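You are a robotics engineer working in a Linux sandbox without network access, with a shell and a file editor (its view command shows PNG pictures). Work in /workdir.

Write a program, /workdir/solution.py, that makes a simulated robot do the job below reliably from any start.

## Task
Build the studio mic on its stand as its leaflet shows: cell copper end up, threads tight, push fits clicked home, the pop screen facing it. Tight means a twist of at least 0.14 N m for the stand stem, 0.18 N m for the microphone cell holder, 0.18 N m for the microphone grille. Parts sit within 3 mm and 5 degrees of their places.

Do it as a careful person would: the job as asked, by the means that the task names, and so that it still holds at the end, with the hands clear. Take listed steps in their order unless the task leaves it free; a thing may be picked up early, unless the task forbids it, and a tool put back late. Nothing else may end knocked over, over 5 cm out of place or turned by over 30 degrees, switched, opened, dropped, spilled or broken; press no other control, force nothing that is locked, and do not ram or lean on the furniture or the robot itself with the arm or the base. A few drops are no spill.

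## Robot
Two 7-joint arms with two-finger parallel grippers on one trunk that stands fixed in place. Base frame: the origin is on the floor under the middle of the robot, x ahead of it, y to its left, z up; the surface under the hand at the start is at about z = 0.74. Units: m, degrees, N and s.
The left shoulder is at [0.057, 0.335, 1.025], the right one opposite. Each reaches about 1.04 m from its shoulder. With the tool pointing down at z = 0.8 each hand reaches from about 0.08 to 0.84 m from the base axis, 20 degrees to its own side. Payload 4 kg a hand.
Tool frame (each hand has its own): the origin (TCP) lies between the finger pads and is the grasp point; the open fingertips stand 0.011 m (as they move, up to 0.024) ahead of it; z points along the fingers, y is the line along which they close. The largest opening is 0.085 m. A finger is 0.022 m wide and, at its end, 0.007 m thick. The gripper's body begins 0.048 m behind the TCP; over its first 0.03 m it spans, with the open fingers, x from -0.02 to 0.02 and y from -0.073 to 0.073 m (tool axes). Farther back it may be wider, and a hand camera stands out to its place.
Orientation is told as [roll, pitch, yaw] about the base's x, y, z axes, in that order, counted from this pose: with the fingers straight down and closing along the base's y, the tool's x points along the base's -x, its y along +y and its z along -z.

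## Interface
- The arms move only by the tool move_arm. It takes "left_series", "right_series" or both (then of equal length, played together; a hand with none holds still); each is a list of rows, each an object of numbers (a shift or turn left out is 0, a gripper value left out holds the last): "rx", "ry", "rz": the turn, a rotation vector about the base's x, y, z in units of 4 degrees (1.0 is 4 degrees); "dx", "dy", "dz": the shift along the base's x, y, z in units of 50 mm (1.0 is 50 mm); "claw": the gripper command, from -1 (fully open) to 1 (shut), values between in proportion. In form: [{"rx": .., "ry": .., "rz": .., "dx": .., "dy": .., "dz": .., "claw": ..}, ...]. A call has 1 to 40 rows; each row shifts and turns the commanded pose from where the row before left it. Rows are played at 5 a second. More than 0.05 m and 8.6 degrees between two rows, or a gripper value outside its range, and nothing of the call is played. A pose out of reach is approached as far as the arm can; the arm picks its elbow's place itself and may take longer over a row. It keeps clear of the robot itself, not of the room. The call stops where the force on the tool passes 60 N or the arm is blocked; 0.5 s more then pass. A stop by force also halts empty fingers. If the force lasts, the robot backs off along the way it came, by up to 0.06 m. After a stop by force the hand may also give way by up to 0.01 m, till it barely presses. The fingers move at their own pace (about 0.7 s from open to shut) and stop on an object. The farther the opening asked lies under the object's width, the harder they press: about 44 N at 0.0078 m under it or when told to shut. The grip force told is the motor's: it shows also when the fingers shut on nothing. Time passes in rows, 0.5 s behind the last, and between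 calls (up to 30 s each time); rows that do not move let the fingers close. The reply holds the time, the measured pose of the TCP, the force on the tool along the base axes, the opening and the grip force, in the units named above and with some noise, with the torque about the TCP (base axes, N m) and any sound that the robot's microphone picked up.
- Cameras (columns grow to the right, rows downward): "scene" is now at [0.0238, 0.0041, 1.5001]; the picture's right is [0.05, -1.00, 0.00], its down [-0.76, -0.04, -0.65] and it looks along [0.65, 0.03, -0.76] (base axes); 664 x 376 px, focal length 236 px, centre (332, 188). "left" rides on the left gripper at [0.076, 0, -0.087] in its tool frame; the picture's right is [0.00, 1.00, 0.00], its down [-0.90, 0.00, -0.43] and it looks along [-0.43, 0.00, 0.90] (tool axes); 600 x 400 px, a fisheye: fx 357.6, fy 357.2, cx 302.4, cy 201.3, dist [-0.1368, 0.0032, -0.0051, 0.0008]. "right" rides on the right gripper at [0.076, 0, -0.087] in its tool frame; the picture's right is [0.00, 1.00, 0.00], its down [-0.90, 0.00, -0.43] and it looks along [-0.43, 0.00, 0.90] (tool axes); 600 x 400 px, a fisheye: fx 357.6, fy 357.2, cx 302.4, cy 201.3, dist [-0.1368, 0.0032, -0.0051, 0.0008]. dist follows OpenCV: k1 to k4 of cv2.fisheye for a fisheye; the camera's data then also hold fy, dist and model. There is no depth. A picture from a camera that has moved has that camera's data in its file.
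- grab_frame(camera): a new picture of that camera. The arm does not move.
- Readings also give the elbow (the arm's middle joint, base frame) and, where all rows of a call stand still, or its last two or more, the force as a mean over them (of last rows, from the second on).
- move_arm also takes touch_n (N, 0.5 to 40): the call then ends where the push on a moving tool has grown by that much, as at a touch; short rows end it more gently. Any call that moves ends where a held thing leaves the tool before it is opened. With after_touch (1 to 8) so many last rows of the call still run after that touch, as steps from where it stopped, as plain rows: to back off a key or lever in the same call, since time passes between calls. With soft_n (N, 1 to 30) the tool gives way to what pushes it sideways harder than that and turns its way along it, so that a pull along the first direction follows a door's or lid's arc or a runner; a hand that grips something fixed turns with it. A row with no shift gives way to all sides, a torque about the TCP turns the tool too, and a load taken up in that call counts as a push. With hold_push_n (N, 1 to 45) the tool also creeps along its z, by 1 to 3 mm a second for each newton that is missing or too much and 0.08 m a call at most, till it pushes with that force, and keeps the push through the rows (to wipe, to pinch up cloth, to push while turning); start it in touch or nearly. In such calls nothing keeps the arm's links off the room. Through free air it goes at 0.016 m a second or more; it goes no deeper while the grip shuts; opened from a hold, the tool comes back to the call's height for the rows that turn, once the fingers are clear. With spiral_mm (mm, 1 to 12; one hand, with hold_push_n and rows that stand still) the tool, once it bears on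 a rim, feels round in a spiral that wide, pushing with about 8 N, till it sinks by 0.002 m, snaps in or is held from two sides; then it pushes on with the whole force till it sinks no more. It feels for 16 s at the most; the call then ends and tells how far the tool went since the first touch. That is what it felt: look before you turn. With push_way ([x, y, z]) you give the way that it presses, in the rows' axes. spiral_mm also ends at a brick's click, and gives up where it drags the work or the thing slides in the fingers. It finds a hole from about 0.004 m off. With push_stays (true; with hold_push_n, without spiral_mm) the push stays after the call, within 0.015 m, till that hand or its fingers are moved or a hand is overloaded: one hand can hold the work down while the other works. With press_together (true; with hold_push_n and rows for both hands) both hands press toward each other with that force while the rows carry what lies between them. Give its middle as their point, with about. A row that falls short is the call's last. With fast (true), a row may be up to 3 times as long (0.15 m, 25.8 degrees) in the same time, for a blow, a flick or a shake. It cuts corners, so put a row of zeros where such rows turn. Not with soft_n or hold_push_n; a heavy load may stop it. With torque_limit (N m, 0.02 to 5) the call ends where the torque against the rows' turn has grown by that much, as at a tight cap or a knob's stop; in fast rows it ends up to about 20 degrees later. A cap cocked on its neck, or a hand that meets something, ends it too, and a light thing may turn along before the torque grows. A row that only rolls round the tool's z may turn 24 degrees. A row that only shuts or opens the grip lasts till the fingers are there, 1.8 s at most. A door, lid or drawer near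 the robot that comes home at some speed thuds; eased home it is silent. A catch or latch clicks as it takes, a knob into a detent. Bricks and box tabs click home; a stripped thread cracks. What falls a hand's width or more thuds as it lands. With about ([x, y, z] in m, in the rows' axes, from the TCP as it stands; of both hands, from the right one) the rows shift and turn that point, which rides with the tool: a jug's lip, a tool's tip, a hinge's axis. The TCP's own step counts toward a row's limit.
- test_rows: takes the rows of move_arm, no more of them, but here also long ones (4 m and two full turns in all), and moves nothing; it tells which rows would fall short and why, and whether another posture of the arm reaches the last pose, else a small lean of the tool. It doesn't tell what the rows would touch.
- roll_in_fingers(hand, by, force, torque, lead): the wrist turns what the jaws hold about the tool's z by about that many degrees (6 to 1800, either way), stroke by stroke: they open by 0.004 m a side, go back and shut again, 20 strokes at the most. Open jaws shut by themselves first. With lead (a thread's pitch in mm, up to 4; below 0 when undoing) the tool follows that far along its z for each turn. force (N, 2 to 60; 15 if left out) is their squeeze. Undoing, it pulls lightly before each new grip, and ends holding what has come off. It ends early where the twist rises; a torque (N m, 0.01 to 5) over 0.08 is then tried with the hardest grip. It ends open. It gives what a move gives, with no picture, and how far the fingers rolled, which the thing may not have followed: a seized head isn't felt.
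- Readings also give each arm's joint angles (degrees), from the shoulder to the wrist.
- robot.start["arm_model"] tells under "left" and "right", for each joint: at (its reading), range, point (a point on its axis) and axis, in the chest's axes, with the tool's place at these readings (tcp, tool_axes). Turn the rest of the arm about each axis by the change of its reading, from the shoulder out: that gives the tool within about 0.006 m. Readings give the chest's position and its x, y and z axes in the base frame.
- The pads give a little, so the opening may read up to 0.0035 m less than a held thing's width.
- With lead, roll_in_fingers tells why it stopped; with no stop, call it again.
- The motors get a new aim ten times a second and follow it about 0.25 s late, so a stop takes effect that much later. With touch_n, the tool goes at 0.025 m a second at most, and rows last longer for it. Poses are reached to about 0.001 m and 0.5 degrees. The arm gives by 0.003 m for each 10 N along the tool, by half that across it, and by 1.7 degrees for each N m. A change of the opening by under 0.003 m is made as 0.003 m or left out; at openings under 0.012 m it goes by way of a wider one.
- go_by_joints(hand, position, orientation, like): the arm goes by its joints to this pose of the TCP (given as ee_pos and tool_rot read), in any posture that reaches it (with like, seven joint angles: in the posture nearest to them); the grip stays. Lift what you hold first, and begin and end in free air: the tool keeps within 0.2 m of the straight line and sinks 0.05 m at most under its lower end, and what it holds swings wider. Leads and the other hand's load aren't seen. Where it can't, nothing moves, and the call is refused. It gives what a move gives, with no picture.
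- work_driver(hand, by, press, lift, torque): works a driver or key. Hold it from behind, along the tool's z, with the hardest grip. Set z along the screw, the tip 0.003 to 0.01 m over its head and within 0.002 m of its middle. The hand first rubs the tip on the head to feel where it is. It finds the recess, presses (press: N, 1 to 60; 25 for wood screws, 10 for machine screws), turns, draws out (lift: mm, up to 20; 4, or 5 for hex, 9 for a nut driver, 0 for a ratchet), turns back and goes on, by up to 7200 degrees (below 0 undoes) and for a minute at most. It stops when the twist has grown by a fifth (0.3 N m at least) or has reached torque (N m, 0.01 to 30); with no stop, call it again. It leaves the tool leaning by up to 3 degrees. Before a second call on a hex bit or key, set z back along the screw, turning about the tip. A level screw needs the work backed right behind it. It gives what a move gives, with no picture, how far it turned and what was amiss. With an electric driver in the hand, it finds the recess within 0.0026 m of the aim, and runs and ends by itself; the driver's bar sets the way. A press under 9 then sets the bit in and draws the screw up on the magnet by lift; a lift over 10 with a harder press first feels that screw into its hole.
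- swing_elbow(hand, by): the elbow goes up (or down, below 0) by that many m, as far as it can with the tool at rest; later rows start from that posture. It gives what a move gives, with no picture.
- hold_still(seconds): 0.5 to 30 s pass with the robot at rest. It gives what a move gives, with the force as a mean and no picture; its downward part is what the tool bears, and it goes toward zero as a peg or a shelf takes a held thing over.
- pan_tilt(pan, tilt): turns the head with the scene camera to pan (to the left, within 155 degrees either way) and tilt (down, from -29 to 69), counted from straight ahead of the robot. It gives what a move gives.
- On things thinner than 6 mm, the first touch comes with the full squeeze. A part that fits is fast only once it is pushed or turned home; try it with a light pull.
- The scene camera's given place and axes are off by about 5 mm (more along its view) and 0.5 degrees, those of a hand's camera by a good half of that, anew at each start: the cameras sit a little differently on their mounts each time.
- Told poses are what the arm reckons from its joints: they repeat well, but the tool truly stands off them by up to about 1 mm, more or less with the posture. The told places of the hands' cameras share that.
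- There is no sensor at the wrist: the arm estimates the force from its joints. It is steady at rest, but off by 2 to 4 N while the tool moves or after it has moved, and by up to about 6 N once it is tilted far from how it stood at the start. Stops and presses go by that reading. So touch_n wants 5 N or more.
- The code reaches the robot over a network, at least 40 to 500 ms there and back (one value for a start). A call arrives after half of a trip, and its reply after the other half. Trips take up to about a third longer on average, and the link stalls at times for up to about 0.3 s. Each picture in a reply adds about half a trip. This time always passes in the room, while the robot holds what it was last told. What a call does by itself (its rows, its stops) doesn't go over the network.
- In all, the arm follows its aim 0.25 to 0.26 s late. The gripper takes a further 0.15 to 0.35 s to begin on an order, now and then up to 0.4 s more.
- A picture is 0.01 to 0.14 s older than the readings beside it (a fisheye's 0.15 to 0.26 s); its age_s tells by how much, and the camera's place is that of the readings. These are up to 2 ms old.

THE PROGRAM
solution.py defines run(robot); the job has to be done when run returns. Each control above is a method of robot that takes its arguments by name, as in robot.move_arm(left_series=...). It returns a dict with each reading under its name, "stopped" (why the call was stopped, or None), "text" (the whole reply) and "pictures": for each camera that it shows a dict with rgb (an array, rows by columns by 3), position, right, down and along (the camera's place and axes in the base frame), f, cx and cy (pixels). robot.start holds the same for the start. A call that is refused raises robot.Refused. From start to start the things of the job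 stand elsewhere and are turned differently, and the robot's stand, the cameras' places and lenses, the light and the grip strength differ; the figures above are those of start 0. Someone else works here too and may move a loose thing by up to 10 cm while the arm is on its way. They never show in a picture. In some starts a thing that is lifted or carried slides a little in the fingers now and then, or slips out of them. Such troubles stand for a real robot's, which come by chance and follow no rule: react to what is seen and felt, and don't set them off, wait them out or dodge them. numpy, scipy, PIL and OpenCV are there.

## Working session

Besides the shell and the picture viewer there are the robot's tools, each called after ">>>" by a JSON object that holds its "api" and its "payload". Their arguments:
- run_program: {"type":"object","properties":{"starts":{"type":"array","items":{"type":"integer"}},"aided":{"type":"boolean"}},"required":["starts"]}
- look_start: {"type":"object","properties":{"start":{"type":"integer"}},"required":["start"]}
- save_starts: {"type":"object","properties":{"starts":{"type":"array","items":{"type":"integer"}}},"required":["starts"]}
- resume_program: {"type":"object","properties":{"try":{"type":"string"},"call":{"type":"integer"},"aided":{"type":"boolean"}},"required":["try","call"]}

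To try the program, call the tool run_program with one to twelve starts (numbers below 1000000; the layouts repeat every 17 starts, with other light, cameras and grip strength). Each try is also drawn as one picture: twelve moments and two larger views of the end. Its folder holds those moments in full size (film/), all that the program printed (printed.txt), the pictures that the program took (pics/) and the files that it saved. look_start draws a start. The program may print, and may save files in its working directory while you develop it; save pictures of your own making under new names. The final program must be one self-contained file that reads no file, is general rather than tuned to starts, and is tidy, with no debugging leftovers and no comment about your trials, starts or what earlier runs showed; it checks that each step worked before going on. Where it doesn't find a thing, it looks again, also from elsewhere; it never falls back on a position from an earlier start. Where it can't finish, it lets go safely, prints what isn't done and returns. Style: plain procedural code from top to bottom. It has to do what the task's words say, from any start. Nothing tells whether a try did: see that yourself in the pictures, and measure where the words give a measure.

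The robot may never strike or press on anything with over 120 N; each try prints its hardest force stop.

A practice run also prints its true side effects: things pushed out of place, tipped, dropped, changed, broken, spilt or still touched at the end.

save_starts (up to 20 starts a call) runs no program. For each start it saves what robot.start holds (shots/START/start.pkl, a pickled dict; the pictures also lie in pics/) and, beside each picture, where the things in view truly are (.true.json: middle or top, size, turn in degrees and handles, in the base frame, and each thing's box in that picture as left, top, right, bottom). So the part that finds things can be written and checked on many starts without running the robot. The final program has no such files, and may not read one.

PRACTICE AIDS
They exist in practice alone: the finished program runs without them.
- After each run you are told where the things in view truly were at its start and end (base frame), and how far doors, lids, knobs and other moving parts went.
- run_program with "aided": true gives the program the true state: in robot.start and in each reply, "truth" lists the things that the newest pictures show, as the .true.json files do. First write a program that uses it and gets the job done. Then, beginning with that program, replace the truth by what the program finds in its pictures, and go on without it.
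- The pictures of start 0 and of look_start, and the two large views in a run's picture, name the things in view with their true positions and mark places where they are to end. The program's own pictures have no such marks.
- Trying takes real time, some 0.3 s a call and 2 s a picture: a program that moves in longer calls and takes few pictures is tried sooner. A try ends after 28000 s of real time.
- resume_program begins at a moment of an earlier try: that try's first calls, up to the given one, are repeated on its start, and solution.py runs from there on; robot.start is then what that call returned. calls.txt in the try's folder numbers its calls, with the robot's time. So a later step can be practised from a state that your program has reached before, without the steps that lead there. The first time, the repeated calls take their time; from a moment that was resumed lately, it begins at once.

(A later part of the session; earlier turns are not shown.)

```bash
cd /workdir; cat src/d_vision.py
```

```text
# ---------------------------------------------------------------- cameras

def camera_frame(view):
    """Where the camera truly is, and its axes."""
    mount = MOUNT[view['camera']]
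    return view['position'] + view['axes'] @ mount[:3] * MM, view['axes'] @ turned(mount[3:])


def project(view, points):
    eye, axes = camera_frame(view)
    seen = (points - eye) @ axes
    angle = np.minimum(np.arctan2(length(seen[..., :2]), seen[..., 2]), 1.35)
    if view['distortion'] is None:
        radius = np.tan(angle)
    else:
        radius = angle * np.polyval([*view['distortion'][::-1], 1], angle ** 2)
    return unit(seen[..., :2]) * radius[..., None] * view['focal'] + view['centre']


def pixel_index(view, pixels):
    """Rows and columns; what lies outside of the picture falls on its rim, which is never open."""
    rows, columns = view['open'].shape
    whole = (pixels + 0.5).astype(int)
    return np.clip(whole[..., 1], 0, rows - 1), np.clip(whole[..., 0], 0, columns - 1)


def in_view(view, points):
    return view['open'][pixel_index(view, project(view, points))]


def grid(*ranges):
    return np.stack(np.meshgrid(*ranges, indexing='ij'), axis=-1)


def box_points(box, spacing):
    return grid(*[np.linspace(a, b, int(abs(b - a) / spacing) + 2) for a, b in box]).reshape(-1, 3)


def blank(mask, view, points, rim):
    hull = cv2.convexHull(project(view, points).astype(np.int32))
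    cv2.fillConvexPoly(mask, hull, 0)
    cv2.polylines(mask, [hull], True, 0, rim)


def open_pixels(view, shape, held):
    """The part of a picture that neither the lens's rim nor the camera's own hand, with what it holds, hides."""
    mask = np.zeros(shape, np.uint8)
    mask[3:-3, 3:-3] = 1
    hand = view['camera']
    if hand in SIDE:
        mask[length(grid(*map(np.arange, shape)) - view['centre'][::-1]) > 0.93 * view['focal'][0]] = 0
        pose = pose_now(hand)
        blocks = [box_points(box, 10 * MM) for box in hand_boxes(opening_now(hand))[:9]]
        for block in blocks + ([solid_points(held, 7)] if held else []):
            blank(mask, view, pose[:3] + block @ tool_axes(pose).T, 5)
    return mask > 0


def ramp(value, zero, one):
    return np.clip((value - zero) / (one - zero), 0, 1)


def cue_maps(rgb):
    """For each of CUES, how much every pixel shows of it: edges in eight directions, then colours."""
    tone = np.log(rgb)
    red, blue, light = tone[..., 0] - tone[..., 1], tone[..., 2] - tone[..., 1], tone[..., 1]
    right, down = (cv2.Sobel(tone, -1, dx, 1 - dx, scale=1 / 8) for dx in (1, 0))
    power = (right ** 2 + down ** 2).sum(2) + 1e-9
    cosine, sine = (right ** 2 - down ** 2).sum(2) / power, 2 * (right * down).sum(2) / power
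    steep = np.sqrt(power)
    edge = ramp(steep, 0.015, 0.06) * ramp(steep / cv2.dilate(steep, np.ones((3, 3))), 0.6, 0.9)
    maps = [cv2.dilate(edge * ramp(cosine * x + sine * y, 0.3, 0.85), np.ones((2, 2)))
            for x, y, _ in towards(np.arange(8) * 45).tolist()]
    grey = ramp(np.hypot(red + 0.04, 0.6 * (blue - 0.07)), 0.2, 0.1)
    plain = ramp(np.hypot(red + 0.02 * light, blue - 0.03 * light), 0.07, 0.03)
    maps += [grey * ramp(2 * blue - light, 0.45, 0.8),
             grey * (1 - 0.8 * plain * ramp(abs(light), 0.35, 0.15)) * ramp(light, -1.3, -0.7),
             plain * ramp(abs(light + 0.3), 0.8, 0.6)]
    for colour, hue in HUES.items():
        x, y = (np.array(hue) / np.dot(hue, hue)).tolist()
        maps.append(ramp(abs(red * x + blue * y - 1), 0.6, 0.25) * ramp(abs(red * y - blue * x), 0.3, 0.1))
        if colour == 'gold':
            maps[-1] = np.maximum(maps[-1], 0.6 * ramp(light, 0.3, 0.45))
    return (np.array(maps) * 255).astype(np.uint8)


def make_view(camera, picture, held=None):
    """A picture with its camera's data and its colours as multiples of the table's."""
    axes = Rotation.from_matrix(np.array([picture[key] for key in ('right', 'down', 'along')]).T)
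    view = {'camera': camera, 'position': np.array(picture['position']), 'axes': axes.as_matrix(),
            'focal': np.array([picture['f'], picture.get('fy', picture['f'])]),
            'centre': np.array([picture['cx'], picture['cy']]), 'distortion': picture.get('dist')}
    rgb = cv2.GaussianBlur(picture['rgb'].astype(np.float32), (0, 0), 0.7) + 8
    view['open'] = open_pixels(view, rgb.shape[:2], held)
    table = box_points([(0.25, 0.78), (-0.33, 0.43), (TABLE, TABLE)], 10 * MM)
    table = table[in_view(view, table)]
    sample = rgb[pixel_index(view, project(view, table))] if len(table) > 200 else rgb[view['open']]
    view['rgb'] = rgb / np.median(sample, axis=0)
    view['cues'] = cue_maps(view['rgb']) * view['open']
    return view


# ---------------------------------------------------------------- the shapes of things

def make_thing(name, foot, axis=UP):
    return {'rings': RINGS[name], 'foot': np.array(foot, float), 'axis': np.array(axis, float)}


def thing_axes(thing):
    axis = thing['axis']
    across = unit(np.cross([0, 1, 0] if abs(axis[2]) > 0.7 else UP, axis))
    return np.array([across, np.cross(axis, across), axis]).T


def ring_hits(thing, eye, points, slack=0.0):
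    """Where the rays from the eye (0) through the points (1) meet each ring, shrunk by slack (mm)."""
    axes = thing_axes(thing) / MM
    start, ray = (eye - thing['foot']) @ axes, (points - eye) @ axes + 1e-9
    speed = length(ray[:, :2]) ** 2
    nearest = -ray[:, :2] @ start[:2] / speed
    miss = start[:2] @ start[:2] - nearest ** 2 * speed
    low, high, radius, bore = np.array([ring[:4] for ring in thing['rings']]).T[..., None]
    outer, inner = (np.sqrt(np.maximum(r ** 2 - miss, 0) / speed)
                    for r in (radius - slack, (bore + slack) * (bore > 0)))
    faces = (np.array([low + slack / 2, high - slack / 2]) - start[2]) / ray[:, 2]
    enter, leave = np.maximum(faces.min(0), nearest - outer), np.minimum(faces.max(0), nearest + outer)
    enter = np.where(abs(enter - nearest) < inner, nearest + inner, enter)
    return np.where((enter < leave) & (enter > 0), enter, np.inf)


def hidden_by(thing, eye, points, slack=0.4):
    return ring_hits(thing, eye, points, slack).min(0) < 1


def is_inside(thing, points):
    local = (points - thing['foot']) @ thing_axes(thing) / MM
    height, radius = local[:, 2], length(local[:, :2])
    return np.any([(height > low + 1) & (height < high - 1) & (radius < outer - 1) & (radius > bore)
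                   for low, high, outer, bore, _ in thing['rings']], axis=0)


def colours_behind(thing, eye, points):
    hits = ring_hits(thing, eye, points)
    return np.where(np.isfinite(hits.min(0)), np.array([ring[4] for ring in thing['rings']])[hits.argmin(0)], '')


def outline(thing, view):
    """Points on the edges that the thing shows, their pixels, the way across each edge, and its worth."""
    axes, eye = thing_axes(thing), camera_frame(view)[0]
    local_eye = (eye - thing['foot']) @ axes / MM
    points, tangents = [], []
    for low, high, radius, bore, _ in thing['rings']:
        rim = radius - BEVEL
        for height, r in ((low + BEVEL, rim), (high - BEVEL, rim), (low, abs(bore)), (high, bore)):
            if r > 0:
                around = towards(np.linspace(0, 360, int(min(2 * r + 6, 96)), endpoint=False))
                points.append(around * r + UP * height)
                tangents.append(around[:, [1, 0, 2]] * [-1, 1, 0])
        if length(local_eye[:2]) > radius:
            heights = np.arange(low + 1.5, high - 1, 2.5)[:, None]
            for sign in (1, -1):
                angle = bearing(local_eye) + sign * np.degrees(np.arccos(radius / length(local_eye[:2])))
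                points.append(towards(angle) * radius + UP * heights)
                tangents.append(UP + 0 * heights)
    points, tangents = thing['foot'] + np.vstack(points) @ axes.T * MM, np.vstack(tangents) @ axes.T
    across = np.cross(tangents, unit(eye - points))
    one, other = (colours_behind(thing, eye, points + unit(across) * step * MM) for step in (0.7, -0.7))
    worth = length(across) * np.where(one != other, 1, 0.35 * (one != 'dark'))
    shown = ~hidden_by(thing, eye, points) & (worth > 0.1)
    points, tangents = points[shown], tangents[shown]
    pixels = project(view, points)
    return points, pixels, unit(project(view, points + tangents * 1e-4) - pixels)[:, ::-1] * [1, -1], worth[shown]


def skin(thing, view):
    """Points on the faces that the thing shows, their colours, and the area that each stands for."""
    axes, eye = thing_axes(thing), camera_frame(view)[0]
    around = towards(np.arange(0, 360, 30))
    points, normals, colours = [], [], []
    for low, high, radius, bore, colour in thing['rings']:
        for share in (0.27, 0.73):
            points.append(around * radius + UP * (low + share * (high - low)))
            normals.append(around * 2 * radius * (high - low))
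            for height, sign, inner in ((low, -1, abs(bore)), (high, 1, max(bore, 0))):
                r = inner + share * (radius - inner)
                points.append(around * r + UP * height)
                normals.append(0 * around + UP * sign * 2 * r * (radius - inner))
        colours += [colour] * 6 * len(around)
    points = thing['foot'] + np.vstack(points) @ axes.T * MM
    areas = (np.vstack(normals) @ axes.T * unit(eye - points)).sum(1)
    shown = (areas > 0) & ~hidden_by(thing, eye, points)
    return points[shown], np.array(colours)[shown], areas[shown]


# ---------------------------------------------------------------- fitting shapes to edges

def nearest_edges(view, pixels, normals, reach):
    """How far along each normal the picture has an edge, and how clear it is (0 to 1)."""
    steps = np.arange(-reach - 1, reach + 1.01, 0.5)
    line = (pixels[:, None] + normals[:, None] * steps[:, None]).astype(np.float32)
    profile = cv2.remap(view['rgb'], line, None, cv2.INTER_CUBIC, borderMode=cv2.BORDER_REPLICATE)
    slope = length(profile[:, 2:] - profile[:, :-2])
    peaks = slope[:, 1:-1] * (slope[:, 1:-1] >= slope[:, 2:]) * (slope[:, 1:-1] > slope[:, :-2])
    peaks /= np.sqrt(length(profile[:, 2:-2]))
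    best = (np.minimum(peaks, 0.08 + 0.3 * peaks) * np.exp(-(steps[2:-2] / reach) ** 2)).argmax(1)
    each = np.arange(len(best))
    before, at, after = (slope[each, best + k] for k in range(3))
    between = 0.25 * (before - after) / np.minimum(before - 2 * at + after, -1e-6)
    return steps[best + 2] + np.clip(between, -0.5, 0.5), np.clip(peaks[each, best] / 0.08 - 0.3, 0, 1)


def edge_equations(thing, view, reach, others):
    """Linear equations in the thing's and the camera's shift (mm) and turn (degrees)."""
    points, pixels, normals, worth = outline(thing, view)
    eye, axes = camera_frame(view)
    shown = view['open'][pixel_index(view, pixels)]
    for other in others:
        shown &= ~hidden_by(other, eye, points, -0.7)
    if shown.sum() < 6:
        return np.zeros((0, 12)), np.zeros(0), np.zeros(0)
    points, pixels, normals = points[shown], pixels[shown], normals[shown]
    slopes = ((project(view, points[:, None] + np.eye(3) * 1e-5) - pixels[:, None]) * normals[:, None]).sum(2)
    shift, turn = slopes * 100, np.radians(slopes * 1e5)
    rows = np.c_[shift, np.cross(points - thing['foot'], turn), -shift @ axes, np.cross(eye - points, turn) @ axes]
    offsets, clearness = nearest_edges(view, pixels, normals, reach)
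    return rows, offsets, clearness * worth[shown]


def fit(things, views, play, reaches=(5, 3, 2, 1.5), calibrate=False, others=()):
    """Moves the things till their outlines lie on the edges in the views.

    play tells how far they may be off: along x, y, z in mm and about them in degrees. With
    calibrate, the cameras' mounts are fitted as well. others may hide the things.
    """
    cameras = list(MOUNT)
    slack = np.r_[np.tile(play, len(things)), np.tile(np.repeat([3, 0.3], 3), len(cameras))]
    moved = np.r_[np.zeros(6 * len(things)), *MOUNT.values()]
    free = slice(None if calibrate else 6 * len(things))
    for reach in reaches:
        blocks = []
        for (number, thing), view in itertools.product(enumerate(things), views):
            rows, offsets, clearness = edge_equations(thing, view, reach, others)
            block = np.zeros((len(rows), len(things) + len(cameras), 6))
            block[:, number], block[:, len(things) + cameras.index(view['camera'])] = rows[:, :6], rows[:, 6:]
            blocks.append((block.reshape(len(rows), len(moved))[:, free], offsets, clearness))
        rows, offsets, clearness = map(np.concatenate, zip(*blocks))
        step = np.zeros(len(moved))
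        for scale in (1, 0.5, 0.3, 0.3):
            weighted = rows.T * clearness / (1 + ((offsets - rows @ step[free]) / (scale * reach)) ** 2)
            step[free] = np.linalg.solve(weighted @ rows + np.diag(slack[free] ** -2.0),
                                         weighted @ offsets - (moved / slack ** 2)[free])
        moved += step
        for thing, change in zip(things, step.reshape(-1, 6)):
            thing.update(foot=thing['foot'] + change[:3] * MM, axis=turned(change[3:]) @ thing['axis'])
        MOUNT.update(zip(cameras, moved.reshape(-1, 6)[len(things):].copy()))
```

```bash
cd /workdir; cat src/e_find.py
```

```text
# ---------------------------------------------------------------- finding things

def point_on(thing, height):
    """The point of a thing's axis that is so many mm from its foot."""
    return thing['foot'] + thing['axis'] * height * MM


def middle(thing):
    return point_on(thing, (thing['rings'][0][0] + thing['rings'][-1][1]) / 2)


def extent(thing):
    """About how far the thing reaches out from its middle along the table."""
    half = (thing['rings'][-1][1] - thing['rings'][0][0]) / 2 * length(thing['axis'][:2])
    return np.hypot(half, max(ring[2] for ring in thing['rings'])) * MM


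def likeness(thing, views, shifts=np.zeros((1, 3))):
    """How well (0 to 1) edges and colours agree with the thing, at each of these shifts."""
    found, seen = np.zeros((2, 2, len(shifts)))
    for view in views:
        edges, _, normals, worth = outline(thing, view)
        faces, colours, areas = skin(thing, view)
        for colour in set(colours):
            areas[colours == colour] /= np.sqrt(areas[colours == colour].sum())
        groups = ((edges, np.rint(bearing(normals) / 22.5).astype(int) % 8, worth),
                  (faces, [CUES.index(colour) for colour in colours], areas))
        for group, (points, cues, weights) in enumerate(groups):
            pixels = project(view, points)
            slopes = (project(view, points + np.eye(3)[:, None] * MM) - pixels) / MM
            rows, columns = pixel_index(view, pixels + np.tensordot(shifts, slopes, 1))
            weights = weights / max(weights.sum(), 1e-9)
            found[group] += view['cues'][cues, rows, columns] @ weights / 255
            seen[group] += view['open'][rows, columns] @ weights
    return np.sqrt((found / np.maximum(seen, 0.7)).prod(0))


def best_views(views, point, count):
    """The nearest of the views that show a point and its surroundings."""
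    around = point + towards(np.arange(0, 360, 60)) * 20 * MM
    showing = [view for view in views if in_view(view, around).mean() > 0.6]
    if 'disc' in THINGS and point[2] < THINGS['disc']['foot'][2] - 0.07:
        showing = [view for view in showing if hidden_by(THINGS['disc'], view['position'], around).mean() < 0.4]
    return sorted(showing, key=lambda view: length(view['position'] - point) / view['focal'][0])[:count]


def scan(thing, views, reach):
    """The thing at the place within reach (mm along x, y, z) where it agrees best, with that likeness."""
    count = 8 if all(reach) else 15
    shifts = grid(*[np.linspace(-side, side, count if side else 1) for side in reach]).reshape(-1, 3) * MM
    scores = likeness(thing, views, shifts)
    return dict(thing, foot=thing['foot'] + shifts[scores.argmax()], likeness=scores.max())


def resting(name, site, slope, heading):
    """The thing at rest on the height of the site, its telltale ring over that site."""
    rise, run = np.sin(np.radians(slope)), np.cos(np.radians(slope))
    axis = towards(heading) * run + UP * rise
    lowest = min(height * rise - ring[2] * run for ring in RINGS[name] for height in ring[:2])
    telltale = np.mean([ring[:2] for ring in RINGS[name] if ring[4] == LOOKS[name][0]])
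    return make_thing(name, site - (axis * FLAT * telltale + UP * lowest) * MM, axis)


def cue_share(views, points, cue):
    """How much of a cue the views that show these points see there."""
    indices = [pixel_index(view, project(view, points)) for view in views]
    found = sum(view['cues'][CUES.index(cue)][index] / 255 for view, index in zip(views, indices))
    return found / (sum(view['open'][index] for view, index in zip(views, indices)) + 0.1 * len(views))


def covered(views, cells):
    """For upright columns of cells: how surely a thing is there, which hides the table behind and under it."""
    hiding = (1 - cue_share(views, cells, 'table')) ** 3
    return np.minimum(hiding, ndimage.maximum_filter(hiding[..., :1], 3))


def without_known(view):
    """The view with everything blanked out that is known, but for the base's plate."""
    mask = view['open'].astype(np.uint8)
    for name, thing in THINGS.items():
        for ring in thing['rings'][2 * (name == 'base'):]:
            blank(mask, view, solid_points(dict(thing, rings=[ring]), 5), 2)
    return dict(view, open=mask > 0, cues=view['cues'] * mask)


def sites(name, views, area):
    """The places that show most of a thing's colour, with table round them."""
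    columns = grid(*[np.arange(a, b, 5 * MM) for a, b in area], TABLE + np.array([6, 18, 30, 42]) * MM)
    cells, colour = columns[:, :, 0] * FLAT + UP * TABLE, LOOKS[name][0]
    radius = max(ring[2] for ring in RINGS[name] if ring[4] == colour)
    strength = cue_share(views, columns, colour) * covered(views, columns)
    strength = cv2.GaussianBlur(strength, (0, 0), 1 if name == 'disc' else radius / 9).max(2)
    strength *= ramp(cv2.GaussianBlur(cue_share(views, cells, 'table'), (0, 0), 6 + radius / 10), -0.05, 0.7)
    if name == 'disc':
        strength *= cue_share(views, cells + UP * 175 * MM, colour) ** 3
    if name != 'base':
        strength[ROOM['bulky'][map_index(cells)]] = 0
        strength[length(cells - THINGS['base']['foot']) < 68 * MM] *= 0.15 if colour in ('dark', 'metal') else 3
    while strength.max() > 0.04:
        site = cells.reshape(-1, 3)[strength.argmax()]
        strength[length(cells - site) < (radius + 14) * MM] = 0
        floor = PLATE * (name != 'base' and length(site - THINGS['base']['foot']) < 58 * MM)
        if name == 'disc':
            floor += (144 if ROOM['heights'][map_index(site)] > 0 else 132) * MM
        yield site + UP * floor


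def most_like(things, count=1):
    return sorted(things, key=lambda thing: -thing['likeness'])[:count]


def can_lie(part):
    """Tells whether a part is on the table or the base, and not inside of something else."""
    points = solid_points(part, 4)
    inside = np.any([is_inside(other, points) for other in THINGS.values()], axis=0)
    overlap = max(inside.mean(), ROOM['bulky'][map_index(points)].mean())
    return -4 * MM < points[:, 2].min() - TABLE < 32 * MM and overlap < 0.3 and middle(part)[0] > ROOM['rim'][0][0]


def judged(name, thing, views, play):
    """The thing fitted to the views, with its likeness."""
    fit([thing], views, play)
    if play is LOOSE and abs(thing['axis'][2]) > 0.98:
        return judged(name, dict(thing, axis=UP * np.sign(thing['axis'][2])), views, STANDING)
    trust = (0.6 + 0.08 * min(len(views), 4) if play is LOOSE else 1) * (name not in PARTS or can_lie(thing))
    return dict(thing, likeness=trust * likeness(thing, views)[0])


def at_rest(name, views, area):
    """Guesses at a thing that rests on the table or on the base, site by site."""
    for site in itertools.islice(sites(name, [without_known(view) for view in views], area), 12):
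        near = best_views(views, site + UP * 20 * MM, 5)
        guesses = []
        for slope in LOOKS[name][1]:
            postures = [resting(name, site, slope, heading) for heading in range(0, 1 if abs(slope) == 90 else 360, 12)]
            guesses += most_like([scan(thing, near[:3], 14 * FLAT) for thing in postures], 2)
        yield [judged(name, thing, near, STANDING) for thing in guesses if thing['likeness'] > 0.3]


def astray(name, views, area):
    """Guesses at a part in any posture, wherever one of its colours shows: it may have fallen against something."""
    cells = grid(*[np.arange(a, b, 6 * MM) for a, b in area], TABLE + np.arange(6, 72, 6) * MM)
    rest = [without_known(view) for view in views]
    free = covered(rest, cells) * ~ROOM['bulky'][map_index(cells)]
    for gap in (5 * MM, 30 * MM):
        free[cv2.dilate(ROOM['heights'], round_brush(gap))[map_index(cells)] > 0] *= 0.3
    dark, off_base = cue_share(rest, cells, 'dark'), length((cells - THINGS['base']['foot']) * FLAT) > 66 * MM
    slopes = range(-90 * (len(RINGS[name]) > 1 or name == 'liner'), 91, 18)
    axes = [towards(heading) * np.cos(slope) + UP * np.sin(slope) for slope in np.radians(slopes)
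            for heading in np.linspace(0, 360, int(20 * np.cos(slope)) + 1, endpoint=False)]
    heights = {ring[4]: np.mean(ring[:2]) for ring in sorted(RINGS[name], key=lambda ring: ring[1] - ring[0])}
    strengths = {colour: ndimage.gaussian_filter(free * (dark * off_base if colour == 'dark' else
                                                         cue_share(rest, cells, colour) * (1 - dark) ** 2), 0.8)
                 for colour in heights}
    for _, (colour, strength) in itertools.product(range(4), strengths.items()):
        site = cells.reshape(-1, 3)[strength.argmax()]
        strength[length((cells - site) * FLAT) < 25 * MM] = 0
        near = best_views(views, site, 5)
        postures = [make_thing(name, site - axis * heights[colour] * MM, axis) for axis in axes]
        guesses = [scan(thing, near[:3], (10, 10, 10)) for thing in postures]
        yield [judged(name, thing, near, LOOSE) for thing in most_like(guesses, 6) if thing['likeness'] > 0.3]


def find(name, views, thorough=False, area=WORK_AREA):
    """Looks for a thing in these views and notes its place; tells whether it is there.

    A part that is not plain to see is left to the thorough search, for which the others should be known.
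    """
    best, needed = {'likeness': 0}, SURE if thorough or name not in PARTS else PLAIN
    for guesses in itertools.chain(at_rest(name, views, area), astray(name, views, area) if thorough else ()):
        best = most_like([best, *guesses])[0]
        if best['likeness'] > 0.72:
            break
    if best['likeness'] > needed:
        THINGS[name] = best
    return best['likeness'] > needed


def find_pin(views, near=0.0, spread=180):
    """The base's pin for the pop screen, which is on a circle round the stud, at about this bearing; or None."""
    base = THINGS['base']
    centre, best = base['foot'] + UP * PLATE, {'likeness': 0}
    for angle in near + np.arange(-spread, spread + 1, 4):
        pin = make_thing('pin', centre + towards(angle) * PIN_CIRCLE)
        ends = np.array([point_on(pin, 3), point_on(pin, 13)])
        unhidden = [view for view in views if not hidden_by(base, view['position'], ends, -3).any()]
        showing = best_views(unhidden, centre, 5)
        best = most_like([best, dict(scan(pin, showing, 2 * FLAT), views=showing)])[0]
    if best['likeness'] < 0.25:
        return None
    fit([best], best.pop('views'), STANDING, (3, 2, 1.5))
    return best


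def disc_of(screen):
    return make_thing('disc', screen['foot'] + screen['axis'] * DISC_HEIGHT, screen['face'])


def screen_of(disc, axis):
    return dict(make_thing('screen', disc['foot'] - axis * DISC_HEIGHT, axis), face=disc['axis'])


def find_screen(views):
    """The pop screen stands under its disc; if it has fallen, its rod runs from the disc along the table."""
    THINGS.pop('screen', None)
    if 'disc' in THINGS and THINGS['disc']['foot'][2] > TABLE + 0.1:
        fit([THINGS['disc']], views, (5, 5, 3, 0.5, 0.5, 10))
        THINGS['screen'] = screen_of(THINGS['disc'], UP)
        board = (length((map_cells() - THINGS['screen']['foot']) * FLAT) < 0.11) & ~ROOM['bulky']
        ROOM['heights'][board] = np.minimum(ROOM['heights'][board], 25 * MM)
    elif find('fallen disc', views):
        disc = THINGS['disc'] = THINGS.pop('fallen disc')
        fit([disc], views, LOOSE, others=[THINGS['base']])
        axes = [axis for axis in towards(np.arange(0, 360, 2)) @ thing_axes(disc).T if abs(axis[2]) < 0.4]
        rods = [scan(screen_of(disc, axis), best_views(views, disc['foot'] - axis * 0.12, 4), 14 * FLAT)
                for axis in axes]
        screen = screen_of(disc, unit(disc['foot'] - middle(most_like(rods)[0])))
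        fit([screen], views, LOOSE, others=[THINGS['base'], disc])
        if likeness(screen, best_views(views, middle(screen), 5))[0] > 0.7 * SURE:
            THINGS['screen'] = screen


# ---------------------------------------------------------------- the map of what is in the way

def map_index(points):
    index = np.rint((points[..., :2] - MAP_CORNER) / MAP_CELL).astype(int)
    return np.clip(index[..., 0], 0, MAP_SHAPE[0] - 1), np.clip(index[..., 1], 0, MAP_SHAPE[1] - 1)


def map_cells():
    x, y = (corner + np.arange(count) * MAP_CELL for corner, count in zip(MAP_CORNER, MAP_SHAPE))
    return grid(x, y, [TABLE])[:, :, 0]


def round_brush(radius):
    return cv2.getStructuringElement(cv2.MORPH_ELLIPSE, (2 * round(radius / MAP_CELL) + 1,) * 2)


def map_room(views):
    """Maps how high things may stand: all space is taken but that through which a camera sees bare table."""
    bare = []
    for view in views:
        table = cv2.medianBlur(view['cues'][CUES.index('table')], 5) // 128
        _, patches, sizes, _ = cv2.connectedComponentsWithStats(table)
        bare.append((table > 0) & (sizes[patches, cv2.CC_STAT_AREA] > 1500))
    cells = map_cells()[::2, ::2]
    heights, taken = np.zeros(cells.shape[:2], np.float32), np.ones(cells.shape[:2], bool)
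    for height in np.arange(0, 0.3, 0.01):
        indices = [pixel_index(view, project(view, cells[taken] + UP * height)) for view in views]
        showing = sum(view['open'][index] for view, index in zip(views, indices))
        taken[taken] = sum(mask[index] for mask, index in zip(bare, indices)) < 1 + (showing > 3) * (height == 0)
        heights[taken] = height + 0.01
    heights[taken] = 1
    # The leaflets lean back, which cannot be seen against the table.
    rows = np.arange(len(cells))[:, None]
    last_bare = np.maximum.accumulate(np.where(heights == 0, rows, -1))
    paper = (cv2.blur(cue_share(views, cells, 'metal'), (15, 15)) > 0.15) & (last_bare >= 0)
    paper &= cv2.dilate(cv2.erode(heights, np.ones((11, 23))), np.ones((15, 25))) > 0
    heights[paper] = np.minimum((rows - last_bare) * 2 * MAP_CELL * 2.6, np.minimum(heights, 0.28))[paper]
    heights = cv2.dilate(heights.repeat(2, 0).repeat(2, 1), np.ones((2, 2)), anchor=(0, 0))
    walled = (np.median(heights[40:180], axis=0) > 0.5) & (map_cells()[0, :, 1] > 0.35)
    ROOM['wall'] = map_cells()[0, walled, 1].min(initial=0.7)
    ROOM['bulky'] = cv2.dilate(cv2.erode(heights, round_brush(0.033)), round_brush(0.036)) > 0
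    front = grid(np.arange(0.16, WORK_AREA[0][0], 5 * MM), np.arange(-0.3, 0.3, 0.02), [TABLE])[:, :, 0]
    edge = front[cue_share(views, front, 'table').mean(1) > 0.6, 0, 0].min(initial=WORK_AREA[0][0])
    ROOM.update(heights=heights, mapped=set(PARTS), rim=((edge + 0.01, WORK_AREA[0][0] + 0.03), WORK_AREA[1]))


def unmap(name):
    """Takes the base or a part off the room's map, since it will not stay where it is."""
    around = length((map_cells() - middle(THINGS[name])) * FLAT) < extent(THINGS[name]) + 10 * MM
    ROOM['bulky'][around & (name == 'base')] = False
    ROOM['heights'][around & ~ROOM['bulky']] = 0
    ROOM['mapped'].discard(name)


def solid_points(thing, spacing):
    blocks = []
    for low, high, radius, _, _ in thing['rings']:
        block = box_points([(-radius, radius), (-radius, radius), (low, high)], spacing)
        block[:, :2] *= radius / np.maximum(length(block[:, :2]), radius)[:, None]
        blocks.append(block)
    return thing['foot'] + np.vstack(blocks) @ thing_axes(thing).T * MM


def obstacles(without=()):
    """For each of MARGINS: the heights that a hand has to stay above, and the points of the slender pop screen."""
    heights, slender = ROOM['heights'].copy(), np.zeros((0, 3))
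    for name, thing in dict(THINGS, pin='base' not in without and NOW['pin']).items():
        if name in without or not thing:
            continue
        if name in ('screen', 'disc'):
            slender = np.vstack([slender, solid_points(thing, 12)])
        else:
            points = solid_points(thing, 2)
            np.maximum.at(heights, map_index(points), points[:, 2] - TABLE)
    grown = [cv2.dilate(heights, round_brush(margin)) for margin in MARGINS]
    return [dict(heights=TABLE + heights + margin * (heights > 0.02), slender=slender, margin=margin)
            for heights, margin in zip(grown, MARGINS)]
```

```bash
cd /workdir; cat src/f_plan.py
```

```text
# ---------------------------------------------------------------- planning

def other_hand(hand):
    return 'left' if hand == 'right' else 'right'


def load_of(hand):
    return HELD['thing'] if HELD.get('hand') == hand else None


def load_points(held):
    return [solid_points(thing, 7) for thing in ([held, disc_of(held)] if 'face' in held else [held])]


def hand_body(opening, held=None):
    """Points that fill the hand and what it holds, and boxes round them, in the tool frame."""
    spacings = [7] * 4 + [12] * 5 + [20, 14, 20, 28]
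    blocks = [box_points(box, spacing * MM) for box, spacing in zip(hand_boxes(opening), spacings)]
    blocks += load_points(held) if held else []
    return np.vstack(blocks), np.array([(block.min(0), block.max(0)) for block in blocks])


def strain(hand, poses):
    """How near the arm is to its limits at these poses: 0 is at ease, and 1 is out of reach."""
    wrist, elbow, (twist, bend, roll) = arm_posture(hand, poses)
    span, parked = length(wrist - SHOULDER[hand]), PARK[other_hand(hand)][:2]
    return np.max([ramp(span, 0.68, 0.729), ramp(span, 0.36, 0.29), ramp(bend, 45, 22), ramp(bend, 105, 114),
                   ramp(abs(twist), 110, 160), ramp(abs(roll), 110, 165), ramp(wrist[:, 0], 0.27, 0.19),
                   ramp(length(wrist[:, :2] - parked), 0.3, 0.22), ramp(length(poses[:, :2] - parked), 0.26, 0.2),
                   ramp(ROOM['wall'] - elbow[:, 1], 0.13, 0.08), ramp(ROOM['wall'] - wrist[:, 1], 0.11, 0.065)], axis=0)


def along(way):
    """Closely spaced poses on the straight lines between these."""
    return np.vstack([np.linspace(a, b, 2 + int(length(b[:3] - a[:3]) / 0.012 + length(b[3:] - a[3:]) / 6))
                      for a, b in zip(way, way[1:])])


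def is_clear(poses, body, room, allowance=0.0):
    axes, (points, boxes), margin = tool_axes(poses), body, room['margin'] - allowance
    points = poses[:, None, :3] + points @ axes.transpose(0, 2, 1)
    if (points[..., 2] < room['heights'][map_index(points)] - allowance).any():
        return False
    slender = ((room['slender'] - poses[:, None, :3]) @ axes).reshape(-1, 1, 3)
    slender = slender[length(slender[:, 0, :2]) < 0.125]
    return not ((slender > boxes[:, 0] - margin) & (slender < boxes[:, 1] + margin)).all(2).any()


def detours(start, goal):
    """Ways from one pose to another, shortest first."""
    chance = np.random.default_rng(0)
    ways = [np.array([start, goal])]
    for _ in range(300):
        way = np.array([start, start, goal, goal])
        way[1:3, :2] += chance.choice([0, 0, 0.3], (2, 1)) * [[1], [-1]] * (goal - start)[:2]
        way[1:3, :2] += chance.choice([0, 1], (2, 1)) * chance.normal([-0.03, 0], 0.08, (2, 2))
        way[1:3, 2] = np.maximum(way[1:3, 2], chance.uniform(0.85, 1.06))
        way[1:3, 3:5] *= chance.choice([0, 1], (2, 1))
        way[1:3, 5] = start[5] + np.sort(chance.choice([0, 0, 0.3, 0.7, 1, 1], 2)) * (goal - start)[5]
        ways.append(way)
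    weights = [1, 1, 1, 1e-3, 1e-3, 3e-4]
    return sorted(ways, key=lambda way: length(np.diff(way, axis=0) * weights).sum() + 0.01 * len(way))


def find_way(hand, start, goal, body):
    ways = detours(start, goal)
    for room in obstacles():
        if is_clear(np.array([start, goal]), body, room, MM):
            for way in ways:
                poses = along(way)[2:-1]
                if not len(poses) or strain(hand, poses).max() < 1 and is_clear(poses, body, room, MM):
                    return list(way[1:])
    return []


def travel(hand, goal):
    """Takes a hand to a pose round whatever is in the way, once the other hand is parked."""
    other = other_hand(hand)
    if goal is not PARK[hand] and length((pose_now(other) - PARK[other])[:3]) > 0.02:
        travel(other, PARK[other])
    body = hand_body(opening_now(hand), load_of(hand))
    for _ in range(3):
        if not is_clear(pose_now(hand)[None], body, obstacles()[-1], MM):
            rise(hand, 0.025)
    way = find_way(hand, pose_now(hand), unwound(hand, goal), body)
    if not way:
        raise RuntimeError(f'the {hand} hand has no free way')
    NOW['haven'].pop(hand, None)
    for pose in way:
        if length((pose - pose_now(hand)) * [1, 1, 1, MM, MM, MM]) > 1.5 * MM:
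            move(hand, pose)
    NOW['haven'][hand] = way[-1]
    if goal is PARK[hand] and abs(NOW[hand + '_joint angles'][2]) > 50:
        go_untwisted(hand, goal)


def easiest(options, without, held=None, suits=None):
    """The best of these options for bringing a hand down to a pose, with the pose to start from; or None.

    Each option has a hand, a pose, an opening and a cost, to which strain and lack of room add, and
    after a mishap also chance, so that the same choice is not made over and over.
    """
    reachable = []
    for hand in SIDE:
        own = [option for option in options if option['hand'] == hand]
        poses = np.array([option['pose'] for option in own]).reshape(-1, 6)
        for option, effort in zip(own, strain(hand, poses) if own else ()):
            if effort < 1:
                whim = NOW['chance'].uniform(0, NOW['whim'])
                reachable.append(dict(option, cost=option['cost'] + 2 * effort ** 2 + whim))
    rooms, best, bodies = obstacles(without), None, {}
    for option in sorted(reachable, key=lambda option: option['cost']):
        hand, opening = option['hand'], option['opening']
        pose = option['pose'] = unwound(hand, option['pose'])
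        if best and option['cost'] >= best['cost']:
            break
        shut = option.get('width', opening)
        for gap in {opening, shut} - bodies.keys():
            bodies[gap] = hand_body(gap, held)
        if not is_clear(pose[None], bodies[shut], rooms[-1]):
            continue
        back = -tool_axes(pose)[:, 2]
        for (tight, room), way in itertools.product(enumerate(rooms), (UP, back / back[2])):
            above = shifted(pose, way * option.get('rise', 0.08))
            cost, poses = option['cost'] + 0.7 * tight ** 2, along([pose, above])
            if ((not best or cost < best['cost']) and is_clear(poses[:1], bodies[opening], room)
                    and strain(hand, poses).max() < 1 and is_clear(poses, bodies[opening], room)
                    and find_way(hand, PARK[hand], above, bodies[opening]) and (not suits or suits(option))):
                best = dict(option, cost=cost, above=above)
    return best


def ends_clear(option, shift, name):
    """Tells whether a hand that shifts a thing along the table has room where that ends."""
    return easiest([dict(option, pose=shifted(option['pose'], shift))], [name])


def grips(name, thing, slants):
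    """Options for gripping a part across its axis; slant is the axis's angle from the tool's toward the camera."""
    options = []
    axis, floors = thing['axis'], {max(solid_points(thing, 4)[:, 2].min(), TABLE): 0}
    if name != 'base' and length(middle(thing) - THINGS['base']['foot']) < 0.1:
        floors.setdefault(TABLE + PLATE, 3)
    for slant, cost in slants.items():
        cosine, sine = towards(slant)[:2]
        corner = 8 * abs(cosine) + 11 * abs(sine)
        height = (19.5 if name == 'base' else PARTS[name]['hold']) + corner
        if abs(slant) >= 40:
            height = min(height, 0.65 * thing['rings'][-1][1])
        width = 2 * MM * max(ring[2] for ring in thing['rings'] if ring[1] > height - corner)
        for roll in range(0, 360, 10):
            y = thing_axes(thing) @ towards(roll)
            axes = np.array([cosine * np.cross(axis, y) + sine * axis, y, sine * np.cross(axis, y) - cosine * axis]).T
            if axes[2, 2] > -0.49 or abs(y[2]) > 0.55:
                continue
            position = point_on(thing, height) - axes[:, 2] * (fingertip(width) - 8 * MM)
            for spare, floor, hand in itertools.product((18 * MM, 8 * MM), floors, SIDE):
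                lowest = position[2] - abs(axes[2]) @ [11 * MM, (width + spare) / 2 + 8 * MM, fingertip(width)]
                lift = max(0, floor + 1.4 * MM - lowest)
                if lift < 9 * MM:
                    options.append(dict(hand=hand, width=width, opening=width + spare,
                                        pose=make_pose(position + UP * lift, axes),
                                        cost=cost + floors[floor] + 4 * abs(y[2]) + (spare < 10 * MM)))
    for option in options:
        hand, pose = option['hand'], option['pose']
        away = pose[:3] - SHOULDER[hand]
        option['cost'] += 3 * length(away) + abs(wrap(pose[5] - bearing(away))) / 300
    return options


def carried(thing, turn, shift):
    ways = {key: turn @ thing[key] for key in ('axis', 'face') if key in thing}
    return dict(thing, foot=turn @ thing['foot'] + shift, **ways)


def placed(thing, pose):
    """A thing that is given in the tool frame, in the base frame."""
    return carried(thing, tool_axes(pose), pose[:3])


def in_tool(thing, pose):
    return carried(thing, tool_axes(pose).T, -pose[:3] @ tool_axes(pose))


def free_spot(name, hand, held, width, standing, near):
    """The best way to set a held part down where both hands reach: standing, or lying so that it can be stood up."""
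    slant = np.degrees(np.arctan2(held['axis'][0], -held['axis'][2]))
    lean = slant if standing else slant - 90 * np.sign(slant)
    free = (obstacles()[-1]['heights'] <= TABLE + MM) & ~ROOM['kept']
    room = cv2.distanceTransform(free.astype(np.uint8), cv2.DIST_L2, 5) * MAP_CELL
    spots = box_points([(0.3, 0.62), (-0.22, 0.16), (TABLE, TABLE)], 0.025)
    spots = spots[(room[map_index(spots)] > 0.04) & np.all([length(spots - at) < 0.72 for at in SHOULDER.values()], 0)]
    crowding = ramp(room[map_index(spots)], 0.075, 0.04)
    outlying = 2 * ramp(spots[:, 1], 0.06, 0.16) + 0.7 * ramp(spots[:, 0], 0.37, 0.3)
    costs = 4 * length(spots - near) + 2.5 * crowding + outlying
    body, part, options = hand_body(width, held)[0], np.vstack(load_points(held)), []
    for heading in range(0, 360, 15):
        pose = np.r_[0, 0, 0, towards(heading - 90)[:2] * lean, heading]
        axes = tool_axes(pose)
        lowest = max((body @ axes[2]).min(), (part @ axes[2]).min() - 1.5 * MM)
        offset = -middle(placed(held, pose)) * FLAT + UP * (0.1 * MM - lowest)
        turning = abs(wrap(heading - pose_now(hand)[5])) / 200 - (not standing) * (axes @ held['axis'])[0]
        options += [dict(hand=hand, pose=shifted(pose, spot + offset), opening=width + 22 * MM, cost=cost + turning)
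                    for spot, cost in zip(spots, costs)]

    def can_stand_up(option):
        return easiest(grips(name, placed(held, option['pose']), {55: 0}), ())

    handy = not standing and easiest(sorted(options, key=lambda option: option['cost'])[:600:2], (), held, can_stand_up)
    return handy or easiest(options, (), held)
```

```bash
cd /workdir; cat src/g_handle.py
```

```text
# ---------------------------------------------------------------- looking and feeling

def look(hand, held=None):
    call('hold_still', seconds=0.5)
    call('grab_frame', camera=hand)
    return make_view(hand, NOW['pictures'][hand], held)


def tour():
    """Views of the whole table, from other places each time."""
    views = []
    for hand, (x, y, lean, heading) in itertools.product(('right', 'left'), VIEWPOINTS):
        for inward in (0, 0.04, 0.08):
            pose = np.array([x - inward, (y - inward) * SIDE[hand], 1.03, 0, -lean, heading * SIDE[hand]])
            pose = shifted(pose, NOW['chance'].uniform(-0.03, 0, 3) * FLAT * min(NOW['whim'], 1))
            if is_clear(pose[None], hand_body(opening_now(hand), load_of(hand)), obstacles()[0]):
                travel(hand, pose)
                views.append(look(hand, load_of(hand)))
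                break
    return views


def survey(views=()):
    """Finds the base and all loose parts. The first survey also maps the room and calibrates the cameras."""
    first, views = not THINGS, [*views, *tour()]
    away = {*BUILT, 'fallen disc', 'disc' if HELD.get('name') == 'screen' else HELD.get('name')}
    lost = [name for name in LOOKS if name not in away and not (name in THINGS and confirm(name, views))]
    for name in set(lost) - {'base'}:
        THINGS.pop(name, None)
    for name in lost:
        if not find(name, views) and name == 'base':
            raise RuntimeError('the base is not to be seen')
        if first and name in ('base', 'liner', 'grille'):
            on_table = [THINGS[key] for key in THINGS if key != 'disc']
            fit(on_table, views, STANDING, (10, 6, 4, 3, 2, 1.5), calibrate=True)
        if first and name == 'base':
            map_room(views)
            unmap('base')
    NOW['pin'] = find_pin(views) or NOW['pin']
    if HELD.get('name') != 'screen':
        find_screen(views)
    for name in lost:
        for area in (WORK_AREA, ROOM['rim']):
            if name in PARTS and name not in THINGS:
                find(name, views, True, area)
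        if name in THINGS and name in ROOM['mapped']:
            unmap(name)


def confirm(name, views, others=()):
    """Tells whether a thing is still about where it was noted, and notes its place more closely."""
    views = best_views(views, middle(THINGS[name]), 5) or views
    thing = scan(THINGS[name], views, 7 * FLAT)
    fit([thing], views, STANDING, others=others)
    there = likeness(thing, views)[0] > (SURE if len(views) > 1 else 0.7 * SURE)
    if there:
        THINGS[name] = thing
    return there


def check_table(view):
    """Makes sure that no thing has left bare table where it was noted."""
    for name in THINGS.keys() - {'screen'}:
        points, _, areas = skin(THINGS[name], view)
        if np.average(cue_share([view], points, 'table'), weights=areas) > 0.6 and not confirm(name, [view]):
            raise RuntimeError(f'the {name} is no longer where it was')


def nudge(hand, shift):
    """Shifts a hand; short sideways steps are asked for less, since the arm overdoes them."""
    pose, sideways = pose_now(hand), shift * FLAT
    if play(hand, np.array([pose, shifted(pose, shift - unit(sideways) * min(0.4 * length(sideways), 0.6 * MM))])):
        raise RuntimeError(f'the {hand} arm was stopped: {NOW["stopped"]}')


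def steer(hand, goal):
    """Works a hand right onto a pose nearby."""
    move(hand, goal)
    for _ in range(4):
        miss = (goal - pose_now(hand))[:3]
        if length(miss[:2]) < 0.3 * MM:
            break
        nudge(hand, miss)


def creep(hand, goal, force=10, step=5 * MM):
    """Goes slowly toward a pose; tells whether the hand met something on the way."""
    start = pose_now(hand)
    rows = int(np.clip(np.ceil(length((goal - start)[:3]) / step), 1, 40))
    return play(hand, np.linspace(start, goal, rows + 1), touch_n=force)


def touch(hand, depth, force=5):
    """Lowers a hand by that much at most; tells whether it came to bear on something."""
    return creep(hand, shifted(pose_now(hand), -UP * depth), force, 2 * MM if force == 5 else 1.25 * MM)


def ease_off(hand):
    """Takes the push off what a hand bears on."""
    rise(hand, max(NOW[hand + '_wrist_force'][2] - 1, 0) * 0.8 * MM)


def rise(hand, height):
    play(hand, np.linspace(pose_now(hand), shifted(pose_now(hand), UP * height), 2 + int(abs(height) / 0.025)))


# ---------------------------------------------------------------- taking parts and putting them down

def held_now():
    return placed(HELD['thing'], pose_now(HELD['hand']))


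def close_on(hand, name, width):
    set_opening(hand, width - 1.2 * MM if name == 'liner' else 0)
    if not -4.5 * MM < opening_now(hand) - width < 2.5 * MM:
        set_opening(hand, max(width, opening_now(hand)) + 10 * MM)
        raise RuntimeError(f'the fingers did not get hold of the {name}')


def let_go(spare=14 * MM):
    hand, width = HELD['hand'], HELD['width']
    HELD.clear()
    set_opening(hand, width + spare)


def take(name, grip, centre=False):
    """Checks a part's place from close by and grips it. A first grip at right angles centres it."""
    hand, seen = grip['hand'], grip.get('by', name)
    set_opening(hand, grip['opening'])
    travel(hand, grip['above'])
    view, before = look(hand), THINGS[seen]
    if not confirm(seen, [view]):
        raise RuntimeError(f'the {name} is not where it was')
    check_table(view)
    after = THINGS[seen]
    turn = turned(np.degrees(np.cross(before['axis'], after['axis'])) * UP)
    position = after['foot'] + turn @ (grip['pose'][:3] - before['foot'])
    pose = unwound(hand, make_pose(position, turn @ tool_axes(grip['pose'])))
    pose[2] = grip['pose'][2]
    back, poses = grip['above'] - grip['pose'], [pose]
    if centre:
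        body, room = hand_body(grip['opening']), obstacles([name])[1]
        sweeps = [along([pose + back, pose + back + quarter, pose + quarter, pose]) for quarter in QUARTER_TURNS]
        poses = [pose + quarter for quarter, sweep in zip(QUARTER_TURNS, sweeps)
                 if strain(hand, sweep).max() < 1 and is_clear(sweep, body, room)][:1] + poses
    move(hand, poses[0] + back)
    if creep(hand, shifted(poses[0], UP * MM)):
        raise RuntimeError(f'the hand met something on its way to the {name}')
    for pose in poses:
        if pose is not poses[0]:
            set_opening(hand, grip['opening'])
        steer(hand, pose)
        close_on(hand, name, grip['width'])
    held = in_tool(THINGS.pop(name), pose_now(hand))
    if name == 'screen':
        del THINGS['disc']
    held['foot'] *= [len(poses) == 1, 0, 1]
    HELD.update(hand=hand, name=name, width=grip['width'], thing=held, back=back[:3])


def lift_out():
    move(HELD['hand'], shifted(pose_now(HELD['hand']), HELD['back']))


def from_tool(view):
    """The view, told in the frame of the tool that holds the part."""
    pose = pose_now(HELD['hand'])
    return dict(view, position=(view['position'] - pose[:3]) @ tool_axes(pose), axes=tool_axes(pose).T @ view['axes'])


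def sag(view):
    """How far the held part has slid out along the fingers since it was first seen in them."""
    views, first = [from_tool(view)], HELD.get('first seen', HELD['thing'])
    now = scan(dict(first, foot=first['foot'] + UP * 6 * MM), views, 7 * UP)
    fit([now], views, (0.01, 0.4, 3, 0.02, 0.02, 0.02), (4, 3, 2))
    return now['foot'][2] - first['foot'][2]


def check_hold(view):
    """Measures how the part sits in the fingers; tells whether that is still as it was gripped."""
    views, before = [from_tool(view)], HELD['thing']
    firm, slid = dict(before), scan(before, views, np.array([9, 0, 9]))
    fit([firm], views, GRIPPED, (4, 3, 2))
    fit([slid], views, (2, 0.4, 2, 0.1, 4, 0.1), (6, 4, 3, 2))
    scores = [likeness(thing, views)[0] for thing in (firm, slid)]
    if max(scores) < 0.2:
        if NOW[HELD['hand'] + '_grip_force'] > 5 and opening_now(HELD['hand']) > 3 * MM:
            return False
        let_go()
        raise RuntimeError('the fingers are empty')
    stayed = scores[0] > 0.75 * scores[1] and -3.2 * MM < (firm['foot'] - before['foot'])[0] < 2 * MM
    HELD['thing'] = firm if stayed else slid
    return stayed


def put_down(standing=True):
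    """Sets the held part on a free spot; gives the height of the hand as the part touches down."""
    hand, name, near = HELD['hand'], HELD['name'], middle(held_now())
    for _ in range(3):
        for spare in (0, 6 * MM, 14 * MM):    # the fingertips may stand out beyond the part
            held = dict(HELD['thing'], foot=HELD['thing']['foot'] + UP * spare)
            spot = free_spot(name, hand, held, HELD['width'], standing, near)
            if spot:
                break
        else:
            raise RuntimeError(f'there is no room to put the {name} down')
        travel(hand, spot['above'])
        view = look(hand)
        if check_hold(view):
            break
    check_table(view)
    if not creep(hand, spot['pose'] + (spot['above'] - spot['pose']) / 8):
        touch(hand, 16 * MM)
    thing, touchdown = held_now(), pose_now(hand)[2]
    axis, height = (UP, 0) if standing else (unit(thing['axis'] * FLAT), max(ring[2] for ring in thing['rings']))
    THINGS[name] = dict(thing, foot=thing['foot'] * FLAT + UP * (TABLE + height * MM), axis=axis)
    if name == 'screen':
        THINGS['disc'] = disc_of(THINGS[name])
    let_go(spot['opening'] - HELD['width'])
    move(hand, spot['above'])
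    return touchdown


def push_out(name):
    """Pushes a part that is hemmed in toward more room, with the shut fingertips."""
    points, heights, options = solid_points(THINGS[name], 4), obstacles([name])[-1]['heights'], []
    centre = points.mean(0)
    for angle in range(0, 360, 15):
        way = towards(angle)
        passing = points + way * np.arange(8, 48, 8)[:, None, None] * MM
        blocked = np.mean(passing[..., 2] + 2 * MM < heights[map_index(passing)])
        behind = centre - way * (((centre - points) @ way).max() + 11 * MM) + UP * fingertip(0)
        options += [dict(hand=hand, pose=np.r_[behind, 0, 0, angle + turn], push=way * 28 * MM, opening=0,
                         cost=50 * blocked) for hand in SIDE for turn in (90, -90)]
    best = easiest(options, [name], suits=lambda option: ends_clear(option, option['push'], name))
    if best:
        hand = best['hand']
        set_opening(hand, 0)
        travel(hand, best['above'])
        if not creep(hand, best['pose']):
            creep(hand, shifted(best['pose'], best['push']), step=2 * MM)
        rise(hand, 0.08)


def shift_part(name):
    """Moves a part to a free spot: onto its foot if a hand can do that, or else so that one can next time."""
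    thing = THINGS[name]
    upright = {slant: abs(slant) / 30 for slant in (0, 15, -15, 30, -30, 42, -42, 55, -55)}
    lying = {slant: abs(abs(slant) - 90) / 30 for slant in (90, -90, 70, -70, 110, -110, 55, -55, 125, -125)}
    raising = {55: 0, 45: 1, 35: 2, -55: 2, -45: 2}
    for standing, slants in ((True, upright if thing['axis'][2] > 0.9 else raising), (False, lying)):
        def has_spot(grip):
            return free_spot(name, grip['hand'], in_tool(thing, grip['pose']), grip['width'], standing, middle(thing))

        grip = easiest(grips(name, thing, slants), [name], suits=has_spot)
        if grip:
            take(name, grip)
            lift_out()
            put_down(standing)
            return
    if NOW['whim'] and name != 'screen':
        push_out(name)
    raise RuntimeError(f'no hand gets round the {name}')


def grip_from_above(name):
    """Stands a part where a hand gets at it from straight above, and gives that grip."""
    for _ in range(4):
        thing = THINGS[name]
        on_stand = length((thing['foot'] - THINGS['base']['foot'])[:2]) < 5 * MM
        without = [name, 'base'] if on_stand else [name]
        grip = thing['axis'][2] > 0.99 and easiest(grips(name, dict(thing, axis=UP), {0: 0}), without)
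        if grip:
            return grip
        shift_part(name)
    raise RuntimeError(f'the {name} could not be stood up')


def fetch(name):
    take(name, grip_from_above(name), centre=True)
    HELD['first seen'] = dict(HELD['thing'])
    fit([HELD['first seen']], [from_tool(look(HELD['hand']))], GRIPPED, (4, 3, 2))
    lift_out()
```

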